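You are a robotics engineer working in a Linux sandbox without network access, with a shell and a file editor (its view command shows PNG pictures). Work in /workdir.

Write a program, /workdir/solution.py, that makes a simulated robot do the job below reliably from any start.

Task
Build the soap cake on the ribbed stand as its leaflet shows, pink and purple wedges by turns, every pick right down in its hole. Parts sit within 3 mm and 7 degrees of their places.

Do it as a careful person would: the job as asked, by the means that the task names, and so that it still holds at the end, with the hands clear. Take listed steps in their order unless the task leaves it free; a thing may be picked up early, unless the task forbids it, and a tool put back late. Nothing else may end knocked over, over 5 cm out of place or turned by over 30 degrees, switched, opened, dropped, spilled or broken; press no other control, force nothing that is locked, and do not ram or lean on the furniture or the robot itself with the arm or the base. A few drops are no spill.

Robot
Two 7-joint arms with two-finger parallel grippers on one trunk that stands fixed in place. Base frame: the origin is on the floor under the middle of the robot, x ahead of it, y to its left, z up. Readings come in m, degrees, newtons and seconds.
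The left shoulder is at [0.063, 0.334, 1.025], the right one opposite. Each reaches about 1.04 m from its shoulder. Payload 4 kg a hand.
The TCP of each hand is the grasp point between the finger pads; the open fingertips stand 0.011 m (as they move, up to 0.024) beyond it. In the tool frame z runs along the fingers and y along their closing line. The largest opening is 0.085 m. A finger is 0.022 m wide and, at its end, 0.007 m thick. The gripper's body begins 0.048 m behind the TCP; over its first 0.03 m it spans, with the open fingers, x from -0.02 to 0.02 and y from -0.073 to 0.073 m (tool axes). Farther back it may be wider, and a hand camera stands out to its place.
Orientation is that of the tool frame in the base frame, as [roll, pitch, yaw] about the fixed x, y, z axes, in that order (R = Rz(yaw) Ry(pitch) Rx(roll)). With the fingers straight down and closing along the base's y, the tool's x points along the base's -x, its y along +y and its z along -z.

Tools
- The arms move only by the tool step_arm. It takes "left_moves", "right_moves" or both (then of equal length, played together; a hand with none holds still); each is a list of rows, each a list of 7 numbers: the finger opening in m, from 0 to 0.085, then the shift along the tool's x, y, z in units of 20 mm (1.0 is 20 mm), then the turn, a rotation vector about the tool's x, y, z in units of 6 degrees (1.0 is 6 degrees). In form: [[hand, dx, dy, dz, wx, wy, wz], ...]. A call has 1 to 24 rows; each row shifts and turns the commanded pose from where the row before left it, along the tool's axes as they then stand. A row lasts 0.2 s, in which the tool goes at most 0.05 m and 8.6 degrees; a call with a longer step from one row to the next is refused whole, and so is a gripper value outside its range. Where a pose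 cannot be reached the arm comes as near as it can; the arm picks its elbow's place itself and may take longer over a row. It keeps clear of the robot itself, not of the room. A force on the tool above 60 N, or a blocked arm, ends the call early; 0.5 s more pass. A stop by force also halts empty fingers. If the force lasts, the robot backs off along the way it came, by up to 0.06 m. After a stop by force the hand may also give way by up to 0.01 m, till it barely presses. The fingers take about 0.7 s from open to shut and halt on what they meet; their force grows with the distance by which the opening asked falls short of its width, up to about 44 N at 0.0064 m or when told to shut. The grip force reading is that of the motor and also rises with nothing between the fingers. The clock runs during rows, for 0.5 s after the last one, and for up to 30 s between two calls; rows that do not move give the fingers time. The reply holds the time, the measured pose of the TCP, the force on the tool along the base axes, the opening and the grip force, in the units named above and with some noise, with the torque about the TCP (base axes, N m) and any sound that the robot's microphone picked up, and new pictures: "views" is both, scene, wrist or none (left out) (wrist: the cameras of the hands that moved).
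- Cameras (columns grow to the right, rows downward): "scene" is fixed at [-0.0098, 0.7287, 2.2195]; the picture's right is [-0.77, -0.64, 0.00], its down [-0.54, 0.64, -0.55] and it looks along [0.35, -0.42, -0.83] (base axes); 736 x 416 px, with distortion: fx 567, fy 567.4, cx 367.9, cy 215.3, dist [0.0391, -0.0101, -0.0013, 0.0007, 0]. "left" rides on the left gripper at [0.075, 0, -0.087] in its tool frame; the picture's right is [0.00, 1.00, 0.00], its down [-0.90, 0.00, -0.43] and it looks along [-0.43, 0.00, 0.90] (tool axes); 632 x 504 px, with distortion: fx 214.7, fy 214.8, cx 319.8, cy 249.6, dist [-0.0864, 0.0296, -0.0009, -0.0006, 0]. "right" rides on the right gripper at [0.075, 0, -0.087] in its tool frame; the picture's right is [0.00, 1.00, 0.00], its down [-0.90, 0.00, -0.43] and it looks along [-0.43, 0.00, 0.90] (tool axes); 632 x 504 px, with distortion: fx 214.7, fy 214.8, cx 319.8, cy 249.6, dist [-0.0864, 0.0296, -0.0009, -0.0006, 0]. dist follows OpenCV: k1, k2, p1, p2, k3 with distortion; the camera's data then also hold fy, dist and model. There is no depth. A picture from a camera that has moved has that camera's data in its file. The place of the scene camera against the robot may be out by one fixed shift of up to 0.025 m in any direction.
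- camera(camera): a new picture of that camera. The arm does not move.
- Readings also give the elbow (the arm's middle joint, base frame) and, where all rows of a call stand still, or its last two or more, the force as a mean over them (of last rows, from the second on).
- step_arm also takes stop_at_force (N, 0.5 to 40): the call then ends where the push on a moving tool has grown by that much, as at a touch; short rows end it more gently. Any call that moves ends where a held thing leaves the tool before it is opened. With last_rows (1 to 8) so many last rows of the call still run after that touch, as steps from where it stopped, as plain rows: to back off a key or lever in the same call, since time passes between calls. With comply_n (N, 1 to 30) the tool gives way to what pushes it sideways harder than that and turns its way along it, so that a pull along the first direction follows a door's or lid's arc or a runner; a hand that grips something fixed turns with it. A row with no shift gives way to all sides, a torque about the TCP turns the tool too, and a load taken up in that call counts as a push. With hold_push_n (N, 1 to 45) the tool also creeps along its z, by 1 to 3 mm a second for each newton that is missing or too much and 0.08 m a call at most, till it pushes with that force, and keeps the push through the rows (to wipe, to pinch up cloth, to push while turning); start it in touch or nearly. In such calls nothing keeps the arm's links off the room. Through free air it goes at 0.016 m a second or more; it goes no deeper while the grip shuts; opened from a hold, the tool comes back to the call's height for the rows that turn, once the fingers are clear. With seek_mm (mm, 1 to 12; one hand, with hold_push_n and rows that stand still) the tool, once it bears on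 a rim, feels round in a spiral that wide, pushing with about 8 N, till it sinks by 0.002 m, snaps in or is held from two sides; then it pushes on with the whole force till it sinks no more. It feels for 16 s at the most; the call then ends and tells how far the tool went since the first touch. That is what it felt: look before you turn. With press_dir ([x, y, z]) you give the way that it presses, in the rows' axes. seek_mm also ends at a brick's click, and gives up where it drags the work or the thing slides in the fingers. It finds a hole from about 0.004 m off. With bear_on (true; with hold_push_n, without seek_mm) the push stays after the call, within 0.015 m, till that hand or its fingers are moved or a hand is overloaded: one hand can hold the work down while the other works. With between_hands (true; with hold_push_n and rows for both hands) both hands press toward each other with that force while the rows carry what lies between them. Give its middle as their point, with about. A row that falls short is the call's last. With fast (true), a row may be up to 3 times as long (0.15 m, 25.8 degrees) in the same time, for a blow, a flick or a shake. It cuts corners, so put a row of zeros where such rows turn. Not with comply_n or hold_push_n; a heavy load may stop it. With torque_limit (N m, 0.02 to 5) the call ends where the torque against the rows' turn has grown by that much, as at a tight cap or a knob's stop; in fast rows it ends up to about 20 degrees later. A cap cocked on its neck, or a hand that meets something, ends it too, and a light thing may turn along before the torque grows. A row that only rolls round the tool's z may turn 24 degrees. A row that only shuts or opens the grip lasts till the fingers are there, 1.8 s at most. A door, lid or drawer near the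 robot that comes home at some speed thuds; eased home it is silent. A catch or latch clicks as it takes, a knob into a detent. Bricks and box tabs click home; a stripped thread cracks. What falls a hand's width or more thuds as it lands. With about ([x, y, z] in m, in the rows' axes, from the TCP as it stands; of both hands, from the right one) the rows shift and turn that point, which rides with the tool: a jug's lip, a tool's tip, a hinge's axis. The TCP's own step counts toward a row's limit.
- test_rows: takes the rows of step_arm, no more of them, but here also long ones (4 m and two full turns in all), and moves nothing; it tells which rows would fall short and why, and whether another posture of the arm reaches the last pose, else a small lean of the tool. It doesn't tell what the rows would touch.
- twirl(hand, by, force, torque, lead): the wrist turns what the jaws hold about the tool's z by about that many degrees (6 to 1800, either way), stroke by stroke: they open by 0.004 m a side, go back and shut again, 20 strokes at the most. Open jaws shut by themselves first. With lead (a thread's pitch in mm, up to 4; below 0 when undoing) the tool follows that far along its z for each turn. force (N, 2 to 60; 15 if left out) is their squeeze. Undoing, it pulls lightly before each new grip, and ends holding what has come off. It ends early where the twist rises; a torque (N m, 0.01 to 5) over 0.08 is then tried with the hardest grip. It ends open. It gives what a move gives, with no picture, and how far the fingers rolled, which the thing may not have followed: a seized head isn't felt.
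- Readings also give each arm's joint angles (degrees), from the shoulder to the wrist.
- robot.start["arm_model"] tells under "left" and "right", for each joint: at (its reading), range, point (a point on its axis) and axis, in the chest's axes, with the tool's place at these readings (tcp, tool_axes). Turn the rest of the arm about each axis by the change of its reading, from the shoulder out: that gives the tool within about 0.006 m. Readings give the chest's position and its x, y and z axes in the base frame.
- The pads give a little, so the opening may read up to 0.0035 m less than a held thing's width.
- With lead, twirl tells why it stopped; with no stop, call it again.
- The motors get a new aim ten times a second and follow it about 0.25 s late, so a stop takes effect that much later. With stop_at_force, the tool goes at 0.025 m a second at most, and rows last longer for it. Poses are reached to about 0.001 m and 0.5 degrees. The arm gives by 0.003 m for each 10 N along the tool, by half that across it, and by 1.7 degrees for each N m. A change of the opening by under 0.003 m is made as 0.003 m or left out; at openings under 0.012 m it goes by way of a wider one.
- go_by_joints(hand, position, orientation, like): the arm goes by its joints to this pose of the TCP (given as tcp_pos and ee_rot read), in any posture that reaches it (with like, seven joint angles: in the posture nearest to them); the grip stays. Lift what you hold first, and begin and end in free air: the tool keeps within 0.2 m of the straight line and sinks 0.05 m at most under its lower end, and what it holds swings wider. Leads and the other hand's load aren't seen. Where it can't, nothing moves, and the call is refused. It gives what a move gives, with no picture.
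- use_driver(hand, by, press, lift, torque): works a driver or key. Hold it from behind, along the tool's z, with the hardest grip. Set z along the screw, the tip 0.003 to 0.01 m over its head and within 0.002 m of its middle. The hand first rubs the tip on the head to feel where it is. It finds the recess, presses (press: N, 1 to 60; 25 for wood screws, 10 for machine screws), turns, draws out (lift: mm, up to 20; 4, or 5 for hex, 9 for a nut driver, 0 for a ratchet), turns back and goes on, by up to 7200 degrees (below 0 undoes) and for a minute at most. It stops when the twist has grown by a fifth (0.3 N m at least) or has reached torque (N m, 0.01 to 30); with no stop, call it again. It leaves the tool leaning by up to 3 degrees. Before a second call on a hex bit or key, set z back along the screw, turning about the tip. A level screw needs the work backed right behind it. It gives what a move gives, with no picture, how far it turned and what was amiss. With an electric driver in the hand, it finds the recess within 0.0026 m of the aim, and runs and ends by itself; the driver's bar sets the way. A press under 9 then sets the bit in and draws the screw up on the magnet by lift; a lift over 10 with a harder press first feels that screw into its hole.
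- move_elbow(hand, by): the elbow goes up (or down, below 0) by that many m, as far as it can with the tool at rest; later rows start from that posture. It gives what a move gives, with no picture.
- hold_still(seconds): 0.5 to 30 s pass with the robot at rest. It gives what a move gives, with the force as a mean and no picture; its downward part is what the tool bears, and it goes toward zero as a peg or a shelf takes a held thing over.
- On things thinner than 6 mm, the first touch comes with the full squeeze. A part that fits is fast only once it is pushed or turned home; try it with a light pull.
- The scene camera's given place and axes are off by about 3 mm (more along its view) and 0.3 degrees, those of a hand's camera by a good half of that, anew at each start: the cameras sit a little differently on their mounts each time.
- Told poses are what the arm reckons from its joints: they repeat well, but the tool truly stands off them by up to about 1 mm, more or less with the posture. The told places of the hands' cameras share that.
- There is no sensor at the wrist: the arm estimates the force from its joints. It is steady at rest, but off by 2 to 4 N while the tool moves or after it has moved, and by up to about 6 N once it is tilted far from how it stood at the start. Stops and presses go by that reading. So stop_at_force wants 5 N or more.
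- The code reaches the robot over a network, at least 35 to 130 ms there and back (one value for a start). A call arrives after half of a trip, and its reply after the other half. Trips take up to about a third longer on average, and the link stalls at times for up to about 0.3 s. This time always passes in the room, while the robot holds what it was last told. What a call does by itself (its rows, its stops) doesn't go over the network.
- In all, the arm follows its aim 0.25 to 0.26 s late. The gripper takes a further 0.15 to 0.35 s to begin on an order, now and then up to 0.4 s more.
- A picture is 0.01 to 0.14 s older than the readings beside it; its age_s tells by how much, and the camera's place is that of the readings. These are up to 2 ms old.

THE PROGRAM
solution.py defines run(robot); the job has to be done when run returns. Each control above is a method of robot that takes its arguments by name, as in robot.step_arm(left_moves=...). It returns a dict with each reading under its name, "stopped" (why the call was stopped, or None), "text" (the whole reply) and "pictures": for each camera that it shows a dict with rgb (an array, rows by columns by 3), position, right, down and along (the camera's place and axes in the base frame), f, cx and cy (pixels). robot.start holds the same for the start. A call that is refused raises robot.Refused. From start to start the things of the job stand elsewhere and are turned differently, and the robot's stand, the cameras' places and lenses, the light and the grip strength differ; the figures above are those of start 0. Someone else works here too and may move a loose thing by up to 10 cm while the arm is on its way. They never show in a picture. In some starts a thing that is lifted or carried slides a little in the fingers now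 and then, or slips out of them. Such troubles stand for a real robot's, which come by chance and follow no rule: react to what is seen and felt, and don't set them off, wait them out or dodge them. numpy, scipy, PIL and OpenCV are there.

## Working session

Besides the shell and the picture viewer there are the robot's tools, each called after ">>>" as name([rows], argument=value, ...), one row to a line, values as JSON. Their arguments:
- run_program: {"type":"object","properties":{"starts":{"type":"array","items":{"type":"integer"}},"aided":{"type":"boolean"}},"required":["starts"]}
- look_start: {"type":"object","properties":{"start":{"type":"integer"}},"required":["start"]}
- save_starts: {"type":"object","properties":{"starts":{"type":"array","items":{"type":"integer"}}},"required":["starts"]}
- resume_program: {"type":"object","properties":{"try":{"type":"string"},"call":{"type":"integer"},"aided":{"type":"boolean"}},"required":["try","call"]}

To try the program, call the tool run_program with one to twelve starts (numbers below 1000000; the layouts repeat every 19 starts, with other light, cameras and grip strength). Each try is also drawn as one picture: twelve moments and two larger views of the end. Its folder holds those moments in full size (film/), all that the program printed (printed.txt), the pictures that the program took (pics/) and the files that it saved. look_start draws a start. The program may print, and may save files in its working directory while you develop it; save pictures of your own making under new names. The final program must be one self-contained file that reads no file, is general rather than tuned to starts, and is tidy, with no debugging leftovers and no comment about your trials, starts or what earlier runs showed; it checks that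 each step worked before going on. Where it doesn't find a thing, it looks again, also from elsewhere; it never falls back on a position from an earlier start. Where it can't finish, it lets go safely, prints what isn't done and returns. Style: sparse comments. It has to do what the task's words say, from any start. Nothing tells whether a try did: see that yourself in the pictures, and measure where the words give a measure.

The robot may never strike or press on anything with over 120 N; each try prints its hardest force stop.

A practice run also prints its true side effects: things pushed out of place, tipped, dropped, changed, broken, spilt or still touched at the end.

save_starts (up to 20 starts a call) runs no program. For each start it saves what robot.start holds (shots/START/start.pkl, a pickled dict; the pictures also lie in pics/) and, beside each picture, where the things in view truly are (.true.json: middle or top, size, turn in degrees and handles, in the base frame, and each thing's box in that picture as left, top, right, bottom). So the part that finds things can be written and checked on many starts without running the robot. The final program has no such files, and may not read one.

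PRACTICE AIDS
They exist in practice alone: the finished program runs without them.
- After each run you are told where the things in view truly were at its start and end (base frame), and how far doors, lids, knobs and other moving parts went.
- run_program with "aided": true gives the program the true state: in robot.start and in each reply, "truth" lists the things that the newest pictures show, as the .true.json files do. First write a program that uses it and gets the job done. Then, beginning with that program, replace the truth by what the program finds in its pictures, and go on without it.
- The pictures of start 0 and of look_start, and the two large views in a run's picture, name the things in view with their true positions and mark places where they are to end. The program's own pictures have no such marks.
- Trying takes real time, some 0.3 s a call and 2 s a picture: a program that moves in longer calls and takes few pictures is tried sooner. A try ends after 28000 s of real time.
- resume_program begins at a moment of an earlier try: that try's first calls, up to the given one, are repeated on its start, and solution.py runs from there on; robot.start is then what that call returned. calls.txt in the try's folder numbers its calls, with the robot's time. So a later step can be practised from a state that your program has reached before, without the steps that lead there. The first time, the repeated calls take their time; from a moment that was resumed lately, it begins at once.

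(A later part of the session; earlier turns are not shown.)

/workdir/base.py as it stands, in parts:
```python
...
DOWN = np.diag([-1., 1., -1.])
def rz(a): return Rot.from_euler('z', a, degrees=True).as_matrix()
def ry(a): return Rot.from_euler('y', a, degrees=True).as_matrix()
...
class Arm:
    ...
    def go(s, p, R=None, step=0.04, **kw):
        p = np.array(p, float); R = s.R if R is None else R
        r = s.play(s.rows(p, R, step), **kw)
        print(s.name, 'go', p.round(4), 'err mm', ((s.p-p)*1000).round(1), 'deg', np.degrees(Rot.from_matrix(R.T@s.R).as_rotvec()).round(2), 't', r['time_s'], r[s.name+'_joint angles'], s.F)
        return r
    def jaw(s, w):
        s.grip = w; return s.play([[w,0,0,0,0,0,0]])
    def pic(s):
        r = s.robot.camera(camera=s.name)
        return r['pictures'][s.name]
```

View /workdir/v/a.png

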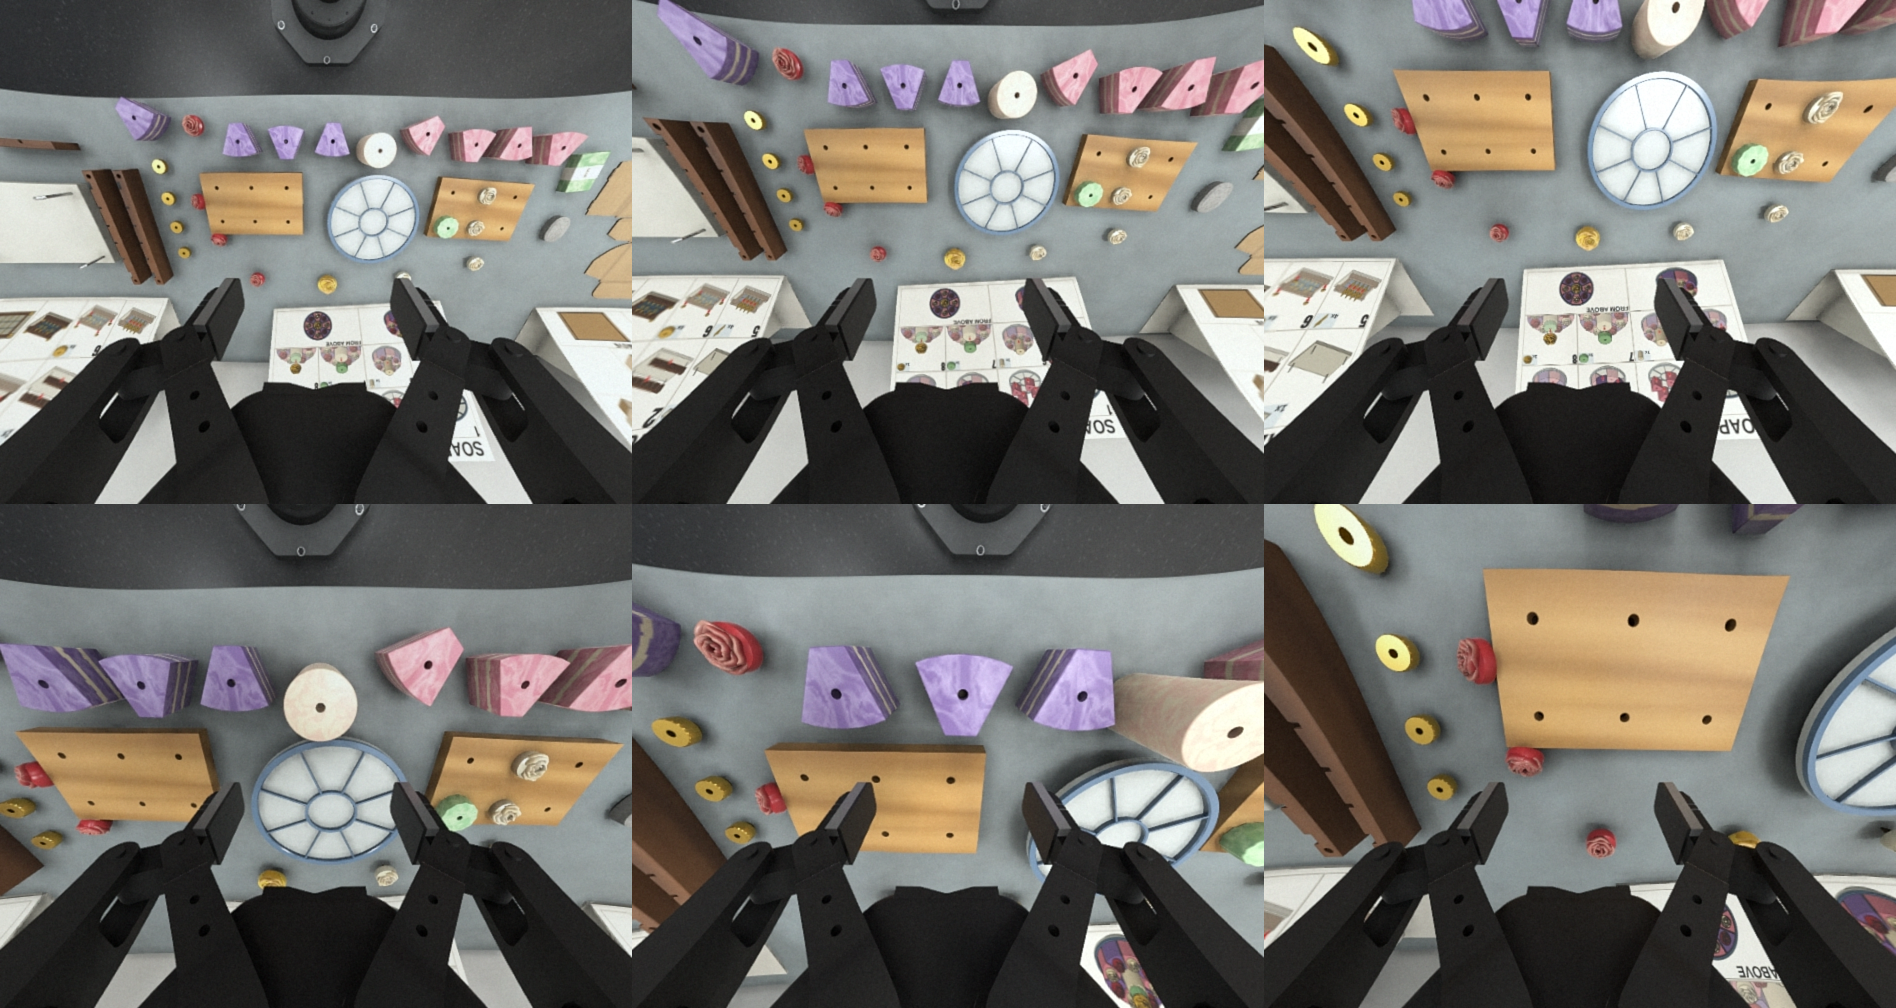

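```bash
cd /workdir; grep wedge v/truth.txt | awk '{$1=$1};1' | sed 's/soap wedge//; s/, 0.762//; s/ 0 {}//' | paste - - - - - - - - | cut -c1-260; python - <<'EOF'
import pickle,numpy as np
from scipy.spatial.transform import Rotation as Rot
np.set_printoptions(precision=4,suppress=True,linewidth=150)
for s in (0,10,5):
  d=pickle.load(open(f'shots/{s}/start.pkl','rb'))
  for h in ('left','right'):
    m=d['arm_model'][h]
    P=np.array(m['point']);A=np.array(m['axis']);tcp=np.array(m['tcp']);T=np.array(m['tool_axes']).T
    q=np.array(m['at'])
    # bring to zero
    P=P.copy();A=A.copy()
    for i in range(7):
        R=Rot.from_rotvec(A[i]/np.linalg.norm(A[i])*np.radians(-q[i])).as_matrix()
        for j in range(i+1,7):
            P[j]=P[i]+R@(P[j]-P[i]);A[j]=R@A[j]
        tcp=P[i]+R@(tcp-P[i]);T=R@T
    print(s,h);print(np.hstack([P,A]));print(tcp,T.ravel())
  if s==10:break
EOF
```

```text
pink  [0.534, 0.138] -44.0	pink  [0.547, 0.297] 3.0	pink  [0.551, 0.222] 178.0	pink  [0.555, 0.373] 176.0	purple  [0.509, -0.332] 40.0	purple  [0.546, -0.17] 1.0	purple  [0.547, -0.017] -2.0	purple  [0.551, -0.092] 178.0
pink  [0.541, 0.123] -179.0	pink  [0.547, 0.197] 3.0	pink  [0.55, 0.287] -176.0	pink  [0.552, 0.042] 0.0	purple  [0.53, -0.362] -177.0	purple  [0.533, -0.187] -180.0	purple  [0.54, -0.262] -3.0	purple  [0.553, -0.112] 179.0
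pink  [0.572, -0.004] 5.0	pink  [0.593, 0.223] 178.0	pink  [0.597, 0.147] 3.0	pink  [0.601, 0.072] 178.0	purple  [0.57, -0.502] 3.0	purple  [0.581, -0.381] 2.0	purple  [0.586, -0.157] 0.0	purple  [0.601, -0.242] 178.0
pink  [0.529, 0.095] 3.0	pink  [0.547, 0.247] 3.0	pink  [0.551, 0.172] 178.0	pink  [0.556, 0.323] -179.0	purple  [0.53, -0.223] 2.0	purple  [0.547, -0.067] -2.0	purple  [0.551, -0.311] 87.0	purple  [0.551, -0.142] 178.0
pink  [0.564, 0.254] -1.0	pink  [0.589, 0.162] -179.0	pink  [0.597, -0.003] -2.0	pink  [0.614, 0.086] 173.0	purple  [0.555, -0.408] 26.0	purple  [0.583, -0.159] -62.0	purple  [0.592, -0.241] -178.0	purple  [0.599, -0.317] 4.0
pink  [0.541, 0.329] -177.0	pink  [0.544, 0.096] 5.0	pink  [0.547, 0.247] 3.0	pink  [0.551, 0.172] 178.0	purple  [0.534, -0.299] -171.0	purple  [0.536, -0.141] 110.0	purple  [0.547, -0.217] 3.0	purple  [0.548, -0.059] 179.0
pink  [0.509, 0.35, 0.763] 85.0	pink  [0.53, 0.181] -175.0	pink  [0.556, 0.098] -1.0	pink  [0.558, 0.272] -125.0	purple  [0.547, -0.217] 3.0	purple  [0.547, -0.067] -2.0	purple  [0.551, -0.292] -179.0	purple  [0.551, -0.142] 178.0
pink  [0.525, 0.084] -5.0	pink  [0.53, 0.167] 175.0	pink  [0.547, 0.247] 3.0	pink  [0.555, 0.341] -178.0	purple  [0.535, -0.066] 0.0	purple  [0.547, -0.217] 3.0	purple  [0.551, -0.292] -179.0	purple  [0.551, -0.142] 178.0
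pink  [0.55, 0.198] -1.0	pink  [0.551, 0.122] 178.0	pink  [0.557, 0.046] -1.0	pink  [0.572, 0.279] 179.0	purple  [0.514, -0.409, 0.763] 46.0	purple  [0.543, -0.273] 3.0	purple  [0.551, -0.192] 178.0	purple  [0.551, -0.113] -13.0
pink  [0.533, 0.285] -173.0	pink  [0.547, 0.047] -2.0	pink  [0.547, 0.197] 3.0	pink  [0.551, 0.122] 178.0	purple  [0.53, -0.365] -167.0	purple  [0.546, -0.114] 10.0	purple  [0.549, -0.276] 14.0	purple  [0.551, -0.192] 178.0
pink  [0.504, 0.445, 0.763] -51.0	pink  [0.524, 0.147] -180.0	pink  [0.534, 0.299] 5.0	pink  [0.551, 0.222] 178.0	purple  [0.517, -0.274] 154.0	purple  [0.53, -0.002] -8.0	purple  [0.541, -0.175] -100.0	purple  [0.546, -0.098] -180.0
pink  [0.538, 0.195] 98.0	pink  [0.547, 0.347] 3.0	pink  [0.551, 0.272] 178.0	pink  [0.556, 0.444, 0.763] 179.0	purple  [0.529, -0.208] -171.0	purple  [0.54, -0.042] 179.0	purple  [0.542, 0.04] 6.0	purple  [0.547, -0.117] 3.0
pink  [0.539, 0.227] -180.0	pink  [0.547, -0.003] -2.0	pink  [0.547, 0.147] 3.0	pink  [0.551, 0.072] 178.0	purple  [0.531, -0.236] -180.0	purple  [0.539, -0.148] -8.0	purple  [0.547, -0.317] 3.0	purple  [0.555, -0.391] 179.0
pink  [0.512, 0.399] -173.0	pink  [0.547, 0.097] -2.0	pink  [0.551, 0.172] 178.0	pink  [0.557, 0.249] 0.0	purple  [0.53, -0.229] -13.0	purple  [0.547, -0.067] -2.0	purple  [0.548, -0.323] 114.0	purple  [0.551, -0.142] 178.0
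pink  [0.541, 0.426] 177.0	pink  [0.547, 0.347] 3.0	pink  [0.551, 0.272] 178.0	pink  [0.559, 0.196] 2.0	purple  [0.525, -0.198] -166.0	purple  [0.543, -0.042] -180.0	purple  [0.547, -0.117] 3.0	purple  [0.547, 0.033] -2.0
pink  [0.532, 0.337] 171.0	pink  [0.533, 0.172] 101.0	pink  [0.547, 0.097] -2.0	pink  [0.547, 0.247] 3.0	purple  [0.526, -0.067] 5.0	purple  [0.544, -0.252] -90.0	purple  [0.562, -0.324] 102.0	purple  [0.567, -0.153] -89.0
pink  [0.531, 0.147] -4.0	pink  [0.547, 0.297] 3.0	pink  [0.551, 0.222] 178.0	pink  [0.551, 0.374] -180.0	purple  [0.526, -0.012] -3.0	purple  [0.547, -0.167] 3.0	purple  [0.551, -0.092] 178.0	purple  [0.557, -0.256] -41.0
pink  [0.575, 0.432] 63.0	pink  [0.583, 0.187] -5.0	pink  [0.599, 0.264] -178.0	pink  [0.6, 0.346] 7.0	purple  [0.576, -0.274, 0.763] 84.0	purple  [0.578, -0.16] -11.0	purple  [0.587, -0.042] -180.0	purple  [0.597, 0.033] -2.0
pink  [0.534, 0.39, 0.763] 162.0	pink  [0.547, 0.147] -2.0	pink  [0.548, 0.308] -1.0	pink  [0.551, 0.222] 178.0	purple  [0.538, -0.014] 6.0	purple  [0.547, -0.167] 3.0	purple  [0.549, -0.251] 146.0	purple  [0.551, -0.092] 178.0
0 left
[[ 0.06    0.33   -0.1284  0.      0.     -1.    ]
 [ 0.06    0.3354  0.     -0.0001  1.      0.    ]
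 [ 0.0599  0.3418  0.2104 -0.     -0.      1.    ]
 [ 0.06    0.3354  0.4207 -0.      1.      0.0001]
 [ 0.0599  0.3289  0.6291  0.     -0.0001  1.    ]
 [ 0.0599  0.3288  0.7351 -0.      1.     -0.    ]
 [ 0.0599  0.3286  0.9026  0.      0.      1.    ]]
[0.0599 0.3285 1.0446] [-1.      0.0001  0.     -0.0001 -1.      0.      0.      0.      1.    ]
0 right
[[ 0.06   -0.33   -0.1284  0.      0.      1.    ]
 [ 0.06   -0.3353  0.     -0.      1.      0.    ]
 [ 0.06   -0.3417  0.2104  0.      0.     -1.    ]
 [ 0.0599 -0.3354  0.4208  0.      1.      0.    ]
 [ 0.0599 -0.329   0.6293 -0.0001  0.0001 -1.    ]
 [ 0.06   -0.3288  0.7352  0.0001  1.      0.0001]
 [ 0.06   -0.3287  0.9027 -0.0001  0.     -1.    ]]
[ 0.06   -0.3288  1.0447] [-1.     -0.0001  0.0001  0.0001 -1.     -0.      0.0001 -0.      1.    ]
10 left
[[ 0.06    0.33   -0.1284  0.      0.     -1.    ]
 [ 0.06    0.3354  0.      0.0001  1.      0.    ]
 [ 0.06    0.3418  0.2104  0.     -0.      1.    ]
 [ 0.06    0.3354  0.4207  0.0001  1.0001  0.0001]
 [ 0.0599  0.329   0.6291  0.0001 -0.0001  1.    ]
 [ 0.0599  0.3288  0.7351  0.      1.      0.    ]
 [ 0.0599  0.3286  0.9026 -0.     -0.      1.    ]]
[0.0599 0.3287 1.0446] [-1. -0. -0.  0. -1. -0. -0. -0.  1.]
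10 right
[[ 0.06   -0.33   -0.1284  0.      0.      1.    ]
 [ 0.06   -0.3354  0.     -0.0001  1.      0.    ]
 [ 0.06   -0.3417  0.2104 -0.     -0.     -1.    ]
 [ 0.06   -0.3354  0.4208 -0.0001  1.0001 -0.    ]
 [ 0.06   -0.329   0.6292  0.      0.     -1.    ]
 [ 0.06   -0.3288  0.7351 -0.0002  1.      0.    ]
 [ 0.06   -0.3287  0.9025  0.      0.     -1.    ]]
[ 0.06   -0.3287  1.0446] [-1.  0. -0. -0. -1. -0. -0. -0.  1.]
```

```bash
cd /workdir; cat >> base.py <<'EOF'
def pose(head, tilt, roll=0): return rz(head)@ry(-tilt)@DOWN@rz(roll)
CAM = np.array([0.075,0,-0.087])
def reach(arm, p, R):
    return np.linalg.norm(np.array(p)-0.3095*R[:,2]-np.array([0.06,0.33 if arm.name=='left' else -0.33,1.025]))
def look(arm, target, dist, head, tilt, roll=0, off=5):
    R = pose(head, tilt, roll)
    d = R@np.array([-np.sin(np.radians(off)),0,np.cos(np.radians(off))])
    p = np.array(target)-dist*d-R@CAM
    print('reach', round(reach(arm,p,R),3))
    arm.go(p, R); return arm.pic()
EOF
cat > ex1.py <<'EOF'
def run(robot):
    L, R = Arm(robot,'left'), Arm(robot,'right')
    R.go([0.45,-0.35,1.05])
    L.go([0.6,0.2,1.0], pose(-10,20))
    look(L,[0.97,0.03,0.87],0.22,-10,65)
    look(L,[0.97,0.10,0.89],0.17,-10,65)
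    look(L,[0.97,-0.03,0.89],0.17,-10,70)
    look(L,[0.93,0.03,0.80],0.17,-10,55)
    L.go([0.66,0.1,0.92], pose(-10,20))
    c=[0.69,0.06,0.77]
    look(L,c,0.17,-10,10,off=15)
    look(L,c,0.14,-10,10,off=15)
    look(L,c,0.17,-10,40,off=15)
    look(L,c,0.2,-40,55,off=15)
    L.go([0.6,0.1,0.95], pose(-10,20))
    look(L,[0.55,0.222,0.785],0.13,0,0,off=10)
    look(L,[0.55,0.222,0.785],0.15,0,35,off=15)
    look(L,[0.55,0.06,0.80],0.15,-10,0,off=10)
    look(L,[0.55,0.06,0.79],0.17,-10,50,off=15)
    L.go([0.6,0.2,0.95], pose(-10,20))
    look(L,[0.68,0.25,0.77],0.13,0,0,off=10)
    look(L,[0.79,0.314,0.755],0.13,0,45,off=25)
    L.go([0.6,0.3,0.95], pose(0,20))
    R.go([0.6,-0.25,0.95], pose(0,20))
    look(R,[0.652,-0.272,0.755],0.13,0,0,off=10)
    look(R,[0.652,-0.272,0.755],0.13,0,40,off=25)
    look(R,[0.829,-0.179,0.755],0.13,10,45,off=25)
    R.go([0.8,-0.1,0.9], pose(15,40))
    look(R,[0.83,-0.03,0.76],0.13,20,45,off=25)
    R.go([0.6,-0.25,0.95], pose(0,20))
    R.jaw(0.03);R.pic();R.jaw(0.0);R.pic()
EOF
cat base.py ex1.py > solution.py
```

```text
(no output)
```

>>> run_program(starts=[0])

```text
start 0: the program ran to its end; ended at 63 s after 49 calls; force stops 0; side effects: none; picture: runs/004_start0/film.png
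truly, at the start (base frame, m): pink soap wedge middle [0.534, 0.138, 0.762], turned -44.0 degrees; cream soap peony middle [0.828, 0.152, 0.755], turned -80.0 degrees; pink soap wedge middle [0.551, 0.222, 0.762], turned 178.0 degrees; cream soap peony middle [0.637, 0.285, 0.761], turned -23.0 degrees; pink soap wedge middle [0.547, 0.297, 0.762], turned 3.0 degrees; cream soap peony middle [0.79, 0.314, 0.755], turned -73.0 degrees; pink soap wedge middle [0.555, 0.373, 0.762], turned 176.0 degrees; cream soap peony middle [0.703, 0.282, 0.761], turned 117.0 degrees; purple soap wedge middle [0.547, -0.017, 0.762], turned -2.0 degrees; red soap peony middle [0.73, -0.248, 0.753], turned -45.0 degrees; purple soap wedge middle [0.551, -0.092, 0.762], turned 178.0 degrees; red soap peony middle [0.652, -0.272, 0.752], turned 26.0 degrees; purple soap wedge middle [0.546, -0.17, 0.762], turned 1.0 degrees; red soap peony middle [0.52, -0.252, 0.755], turned 108.0 degrees; purple soap wedge middle [0.509, -0.332, 0.762], turned 40.0 degrees; red soap peony middle [0.829, -0.179, 0.755], turned 88.0 degrees
truly, at the end (base frame, m): pink soap wedge middle [0.534, 0.138, 0.762], turned -44.0 degrees; cream soap peony middle [0.828, 0.152, 0.755], turned -80.0 degrees; pink soap wedge middle [0.551, 0.222, 0.762], turned 178.0 degrees; cream soap peony middle [0.637, 0.285, 0.761], turned -23.0 degrees; pink soap wedge middle [0.547, 0.297, 0.762], turned 3.0 degrees; cream soap peony middle [0.79, 0.314, 0.755], turned -73.0 degrees; pink soap wedge middle [0.555, 0.373, 0.762], turned 176.0 degrees; cream soap peony middle [0.703, 0.282, 0.761], turned 117.0 degrees; purple soap wedge middle [0.547, -0.017, 0.762], turned -2.0 degrees; red soap peony middle [0.73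, -0.248, 0.753], turned -45.0 degrees; purple soap wedge middle [0.551, -0.092, 0.762], turned 178.0 degrees; red soap peony middle [0.652, -0.272, 0.752], turned 26.0 degrees; purple soap wedge middle [0.546, -0.17, 0.762], turned 1.0 degrees; red soap peony middle [0.52, -0.252, 0.755], turned 108.0 degrees; purple soap wedge middle [0.509, -0.332, 0.762], turned 40.0 degrees; red soap peony middle [0.829, -0.179, 0.755], turned 88.0 degrees
63.0, 120.4, -131.4, 77.0, -55.4] [0.2 1.1 0.5]
left go [0.6  0.1  0.95] err mm [ 0.2 -0.1 -0.7] deg [-0.03 -0.2   0.19] t 25.9 [68.1, 54.4, 86.2, 90.7, -65.1, 69.2, -147.2] [ 0.3 -0.3  0. ]
reach 0.564
left go [0.6024 0.222  0.826 ] err mm [-0.7 -0.2 -0.7] deg [ 0.2 -0.  -0.3] t 27.6 [45.3, 64.9, 74.8, 82.7, -62.9, 79.6, -148.7] [-0.2 -0.9 -0.7]
reach 0.337
left go [0.5464 0.222  0.8532] err mm [-0.  -0.1  0.5] deg [0.21 0.   0.16] t 29.4 [68.4, 54.0, 79.0, 129.4, -105.7, 44.3, -103.6] [ 1.2 -0.3 -0.3]
reach 0.623
left go [0.5982 0.0515 0.8607] err mm [ 0.5  0.6 -0.5] deg [-0.4  0.2 -0.4] t 31.5 [54.9, 64.5, 71.8, 66.0, -58.9, 85.4, -164.8] [-0.7  0.5 -0.4]
reach 0.313
left go [0.5114 0.0668 0.8634] err mm [0.5 0.2 0.4] deg [ 0.5 -0.2  0. ] t 34.0 [94.5, 69.8, 84.4, 134.3, -130.4, 46.5, -104.4] [-0.4  0.6 -1. ]
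left go [0.6  0.2  0.95] err mm [-0.6 -0.5  0.1] deg [-0.04  0.1  -0.38] t 36.0 [60.0, 49.6, 85.1, 97.5, -64.6, 67.2, -133.8] [-0.2 -0.3  0.5]
reach 0.684
left go [0.7324 0.25   0.811 ] err mm [ 0.1 -0.7 -0.2] deg [-0.3  0.1  0.5] t 37.7 [25.6, 73.9, 70.5, 44.8, -64.6, 88.3, -163.4] [-0.9 -0.9  1.2]
reach 0.504
left go [0.7824 0.314  0.791 ] err mm [0.2 1.1 0.5] deg [-0.13 -0.1   0.07] t 39.8 [35.6, 69.4, 61.4, 96.3, -123.8, 42.2, -94.4] [ 0.4 -0.3  0. ]
left go [0.6  0.3  0.95] err mm [-0.1  0.1 -1.2] deg [ 0.23 -0.5  -0.19] t 41.9 [50.0, 43.0, 78.8, 101.1, -59.3, 59.2, -134.5] [-0.3  0.5  0.2]
right go [ 0.6  -0.25  0.95] err mm [-0.3  0.8  0.3] deg [0.03 0.3  0.09] t 43.6 [-11.5, 28.5, -32.2, 96.3, 29.7, 43.1, 145.8] [-1.1 -1.6  0.9]
reach 0.652
right go [ 0.7044 -0.272   0.796 ] err mm [ 1.5 -1.6  1.6] deg [-0.1 -0.3 -0.1] t 46.0 [-6.5, 62.8, -29.9, 55.0, 28.6, 68.0, 160.4] [-1.  -0.6 -0.6]
reach 0.393
right go [ 0.6476 -0.272   0.7915] err mm [ 0.   0.  -1.4] deg [ 0.03 -0.    0.15] t 49.3 [31.9, 48.6, 34.1, 118.2, 33.3, -26.3, 127.4] [-0.4 -1.4  0.5]
reach 0.557
right go [ 0.8215 -0.1803  0.791 ] err mm [-0.6  1.   0.2] deg [ 0.06 -0.1  -0.14] t 51.7 [19.4, 57.9, 13.9, 82.9, 51.6, -8.8, 119.1] [-0.1 -1.3 -0.3]
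right go [ 0.8 -0.1  0.9] err mm [ 0.3 -0.7 -1.2] deg [ 0.1  0.3 -0. ] t 54.0 [5.2, 50.9, -25.1, 73.9, 51.5, 24.5, 138.8] [-0.3 -0.6 -0.4]
reach 0.6
right go [ 0.8229 -0.0326  0.796 ] err mm [ 1.  -1.1  1.3] deg [ 0.1 -0.3  0. ] t 56.2 [19.6, 61.3, -3.8, 71.4, 59.8, 4.0, 121.7] [ 0.8 -0.6 -0.1]
right go [ 0.6  -0.25  0.95] err mm [0.4 0.5 0.5] deg [-0.17 -0.   -0.47] t 58.7 [-13.8, 29.2, -35.7, 96.4, 32.4, 43.5, 144.2] [ 0.1 -0.8  0.1]
```

```bash
cd /workdir; head -22 runs/004_start0/printed.txt; ls runs/004_start0/pics/*.png | xargs -n1 basename | tr '\n' ' '; cat > mont.py <<'EOF'
import sys,cv2,numpy as np,glob
def mont(files,out,cols=3,scale=1.0,crop=None,flip=False):
    a=[]
    for f in files:
        im=cv2.imread(f) if isinstance(f,str) else f
        if crop: im=im[crop[1]:crop[3],crop[0]:crop[2]]
        if flip: im=im[::-1,::-1]
        im=cv2.resize(im,None,fx=scale,fy=scale,interpolation=cv2.INTER_CUBIC if scale>1 else cv2.INTER_AREA)
        if isinstance(f,str): cv2.putText(im,f.split('/')[-1][:-4],(5,15),0,0.5,(0,255,255),1)
        a.append(im)
    h=max(x.shape[0] for x in a);w=max(x.shape[1] for x in a)
    a=[cv2.copyMakeBorder(x,0,h-x.shape[0],0,w-x.shape[1],0) for x in a]
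    while len(a)%cols:a.append(a[0]*0)
    cv2.imwrite(out,np.vstack([np.hstack(a[i:i+cols]) for i in range(0,len(a),cols)]))
EOF
python -c "
from mont import *
f=[x for x in sorted(glob.glob('runs/004_start0/pics/*.png')) if '000_' not in x]
mont(f[:4],'v/a.png',2,1.8,(90,0,550,340),True)
mont(f[4:12],'v/b.png',3,1.3,(90,0,550,340))
mont(f[12:],'v/c.png',3,1.3,(90,40,550,400))
"
```

```text
right go [ 0.45 -0.35  1.05] err mm [-0.1  0.9  0.5] deg [0. 0. 0.] t 2.3 [-33.4, 15.5, -39.5, 91.5, 10.1, 76.6, 172.6] [ 0.9 -0.1  0. ]
left go [0.6 0.2 1. ] err mm [ 0.2  0.  -0.2] deg [-0.   0.2 -0. ] t 3.9 [51.4, 30.2, 58.1, 91.8, -35.2, 54.7, -155.0] [-0.8 -0.9  0. ]
reach 0.594
left go [0.8753 0.0467 0.9764] err mm [0.4 1.6 3.3] deg [-0.26 -0.4  -0.17] t 6.3 [24.2, 51.3, 1.6, 73.4, -52.3, -14.9, -135.6] [-0.8  1.1 -0.8]
reach 0.616
left go [0.9215 0.1085 0.9793] err mm [-0.4 -3.2 -1.5] deg [0.38 0.3  0.08] t 8.1 [15.8, 54.2, -1.3, 66.6, -47.3, -8.2, -134.7] [-0.3  1.3  0.5]
reach 0.644
left go [ 0.9141 -0.0201  0.9747] err mm [ 1.2  2.2 -1.5] deg [-0.33 -0.1   0.17] t 10.3 [32.0, 60.7, 10.5, 58.6, -65.2, -14.0, -130.0] [ 0.3 -0.3  0.7]
reach 0.641
left go [0.8976 0.0357 0.8965] err mm [-0.6 -2.7  2.2] deg [ 0.07 -0.   -0.23] t 12.7 [41.0, 65.8, 44.9, 60.4, -74.4, 16.6, -144.6] [-0.1  0.8 -0.2]
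left go [0.66 0.1  0.92] err mm [ 1.2  2.1 -2. ] deg [-0.03 -0.3   0.19] t 15.5 [53.1, 48.4, 58.9, 81.2, -49.6, 54.7, -157.8] [-0.3 -0.7  0. ]
reach 0.663
left go [0.7069 0.057  0.8514] err mm [-1.4  0.1  0.8] deg [0.02 0.2  0.1 ] t 17.4 [42.7, 63.5, 54.6, 53.2, -49.0, 71.8, -171.1] [-0.3  0.8  0.3]
reach 0.67
left go [0.7193 0.0548 0.8242] err mm [-0.   1.1 -0.6] deg [ 0.   0.3 -0. ] t 18.5 [40.9, 66.8, 53.4, 50.1, -49.9, 70.8, -171.9] [-1.  0. -1.]
reach 0.473
left go [0.6645 0.0645 0.8491] err mm [-0.2 -0.3  0.9] deg [ 0.04 -0.4  -0.08] t 20.4 [61.5, 52.1, 52.7, 103.0, -99.5, 21.9, -115.0] [ 0.   0.2 -1. ]
reach 0.384
left go [0.6336 0.1073 0.8499] err mm [-0.2 -0.5 -0.7] deg [ 0.04  0.3  -0.12] t 23.3 [49.2, 62.2, 63.0, 120.4, -131.4, 77.0, -55.4] [0.2 1.1 0.5]
left go [0.6  0.1  0.95] err mm [ 0.2 -0.1 -0.7] deg [-0.03 -0.2   0.19] t 25.9 [68.1, 54.4, 86.2, 90.7, -65.1, 69.2, -147.2] [ 0.3 -0.3  0. ]
reach 0.564
left go [0.6024 0.222  0.826 ] err mm [-0.7 -0.2 -0.7] deg [ 0.2 -0.  -0.3] t 27.6 [45.3, 64.9, 74.8, 82.7, -62.9, 79.6, -148.7] [-0.2 -0.9 -0.7]
000_left.png 000_right.png 000_scene.png 005_left.png 007_left.png 009_left.png 012_left.png 015_left.png 018_left.png 020_left.png 022_left.png 026_left.png 028_left.png 031_left.png 033_left.png 037_left.png 039_left.png 044_right.png 047_right.png 049_right.png 053_right.png 057_right.png 059_right.png 
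```

View /workdir/v/a.png

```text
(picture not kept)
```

View /workdir/v/b.png

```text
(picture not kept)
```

View /workdir/v/c.png

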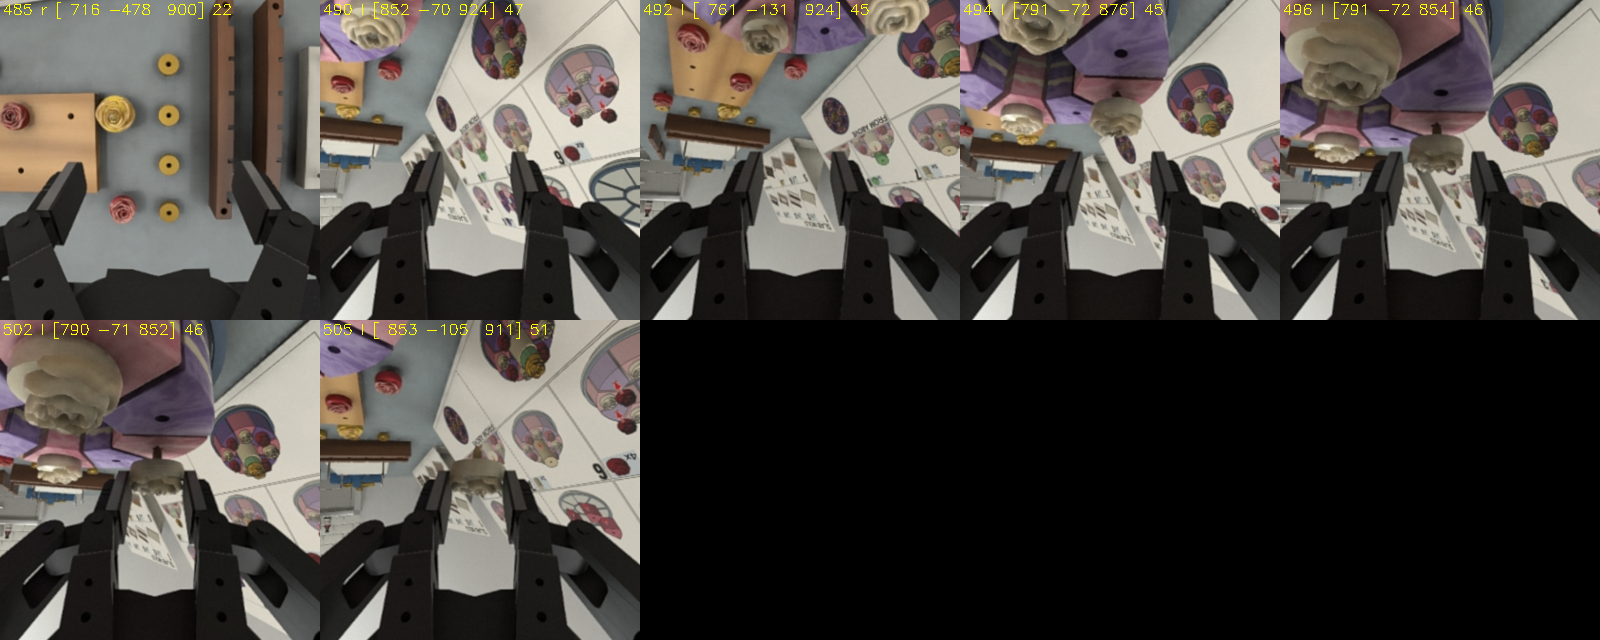

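```bash
cd /workdir; cat > vis.py <<'EOF'
import json,cv2,numpy as np
from mont import mont
class Cam:
    def __init__(s,d):
        s.rgb=d['rgb']; s.p=np.array(d['position'],float)
        U,_,V=np.linalg.svd(np.array([d['right'],d['down'],d['along']],float).T); s.R=U@V
        s.f=np.array([d['f'],d.get('fy',d['f'])]); s.c=np.array([d['cx'],d['cy']]); s.k=np.array(d['dist'],float)
    def proj(s,P):
        q=(np.asarray(P,float)-s.p)@s.R
        z=np.maximum(q[...,2],1e-4); x=q[...,0]/z;y=q[...,1]/z
        r2=x*x+y*y;k1,k2,p1,p2,k3=s.k
        g=1+r2*(k1+r2*(k2+r2*k3))
        return np.stack([x*g+2*p1*x*y+p2*(r2+2*x*x),y*g+p1*(r2+2*y*y)+2*p2*x*y],-1)*s.f+s.c
    def ray(s,uv):
        uv=np.asarray(uv,float)
        K=np.array([[s.f[0],0,s.c[0]],[0,s.f[1],s.c[1]],[0,0,1]])
        n=cv2.undistortPointsIter(uv.reshape(-1,1,2),K,s.k,None,None,(3,30,1e-7)).reshape(uv.shape)
        d=np.concatenate([n,np.ones(uv.shape[:-1]+(1,))],-1)@s.R.T
        return d/np.linalg.norm(d,axis=-1,keepdims=True)
    def hit(s,uv,z):
        d=s.ray(uv); return s.p+d*((z-s.p[2])/d[...,2:3])
    def plane(s,c,e1,e2,half,res):
        a=np.arange(-half[0],half[0],res);b=np.arange(-half[1],half[1],res)
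        P=np.array(c)+a[None,:,None]*np.array(e1)+b[:,None,None]*np.array(e2)
        uv=s.proj(P).astype(np.float32)
        return cv2.remap(s.rgb,uv[...,0],uv[...,1],cv2.INTER_CUBIC)
    def top(s,c,half,res):
        return s.plane(c,[0,-1,0],[-1,0,0],(half,half),res)
def load(path):
    d=json.load(open(path[:-4]+'.json')); d['rgb']=cv2.imread(path)[:,:,::-1].copy(); return Cam(d)
def tri(cams,uvs):
    A=np.zeros((3,3));b=np.zeros(3)
    for c,u in zip(cams,uvs):
        d=c.ray(u);M=np.eye(3)-np.outer(d,d);A+=M;b+=M@c.p
    P=np.linalg.solve(A,b);return P,[np.round(c.proj(P)-u,2) for c,u in zip(cams,uvs)]
def grid(im,res,step=0.01):
    im=np.ascontiguousarray(im[:,:,::-1]).copy();h,w=im.shape[:2]
    for k in range(-30,31):
        x=int(round(w/2+k*step/res));y=int(round(h/2+k*step/res))
        col=(0,0,255) if k==0 else (0,255,0)
        for j in range(-30,31):
            yy=int(round(h/2+j*step/res))
            cv2.drawMarker(im,(x,yy),(0,0,255) if k==0 or j==0 else (0,200,0),cv2.MARKER_CROSS,5)
    return im
EOF
python - <<'EOF'
from vis import *
np.set_printoptions(precision=4,suppress=True)
L=lambda n:load(f'runs/004_start0/pics/{n}.png')
cs=[L(n) for n in('015_left','018_left','020_left','022_left','031_left')]
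uv=[(90+307/1.3,275/1.3),(90+(905-598)/1.3,275/1.3),(90+(1505-1196)/1.3,275/1.3),(90+306/1.3,(722-442)/1.3),(90+331/1.3,(1293-884)/1.3)]
P,e=tri(cs,uv);print(P,e)
mont([grid(c.top(P,0.1,0.00022),0.00022) for c in (cs[1],cs[2])],'v/a.png',2)
EOF
```

```text
[0.6879 0.0661 0.7733] [array([ 0.85, -0.  ]), array([ 0.57, -0.73]), array([-1., -0.]), array([-1.59, -1.52]), array([0.81, 1.99])]
```

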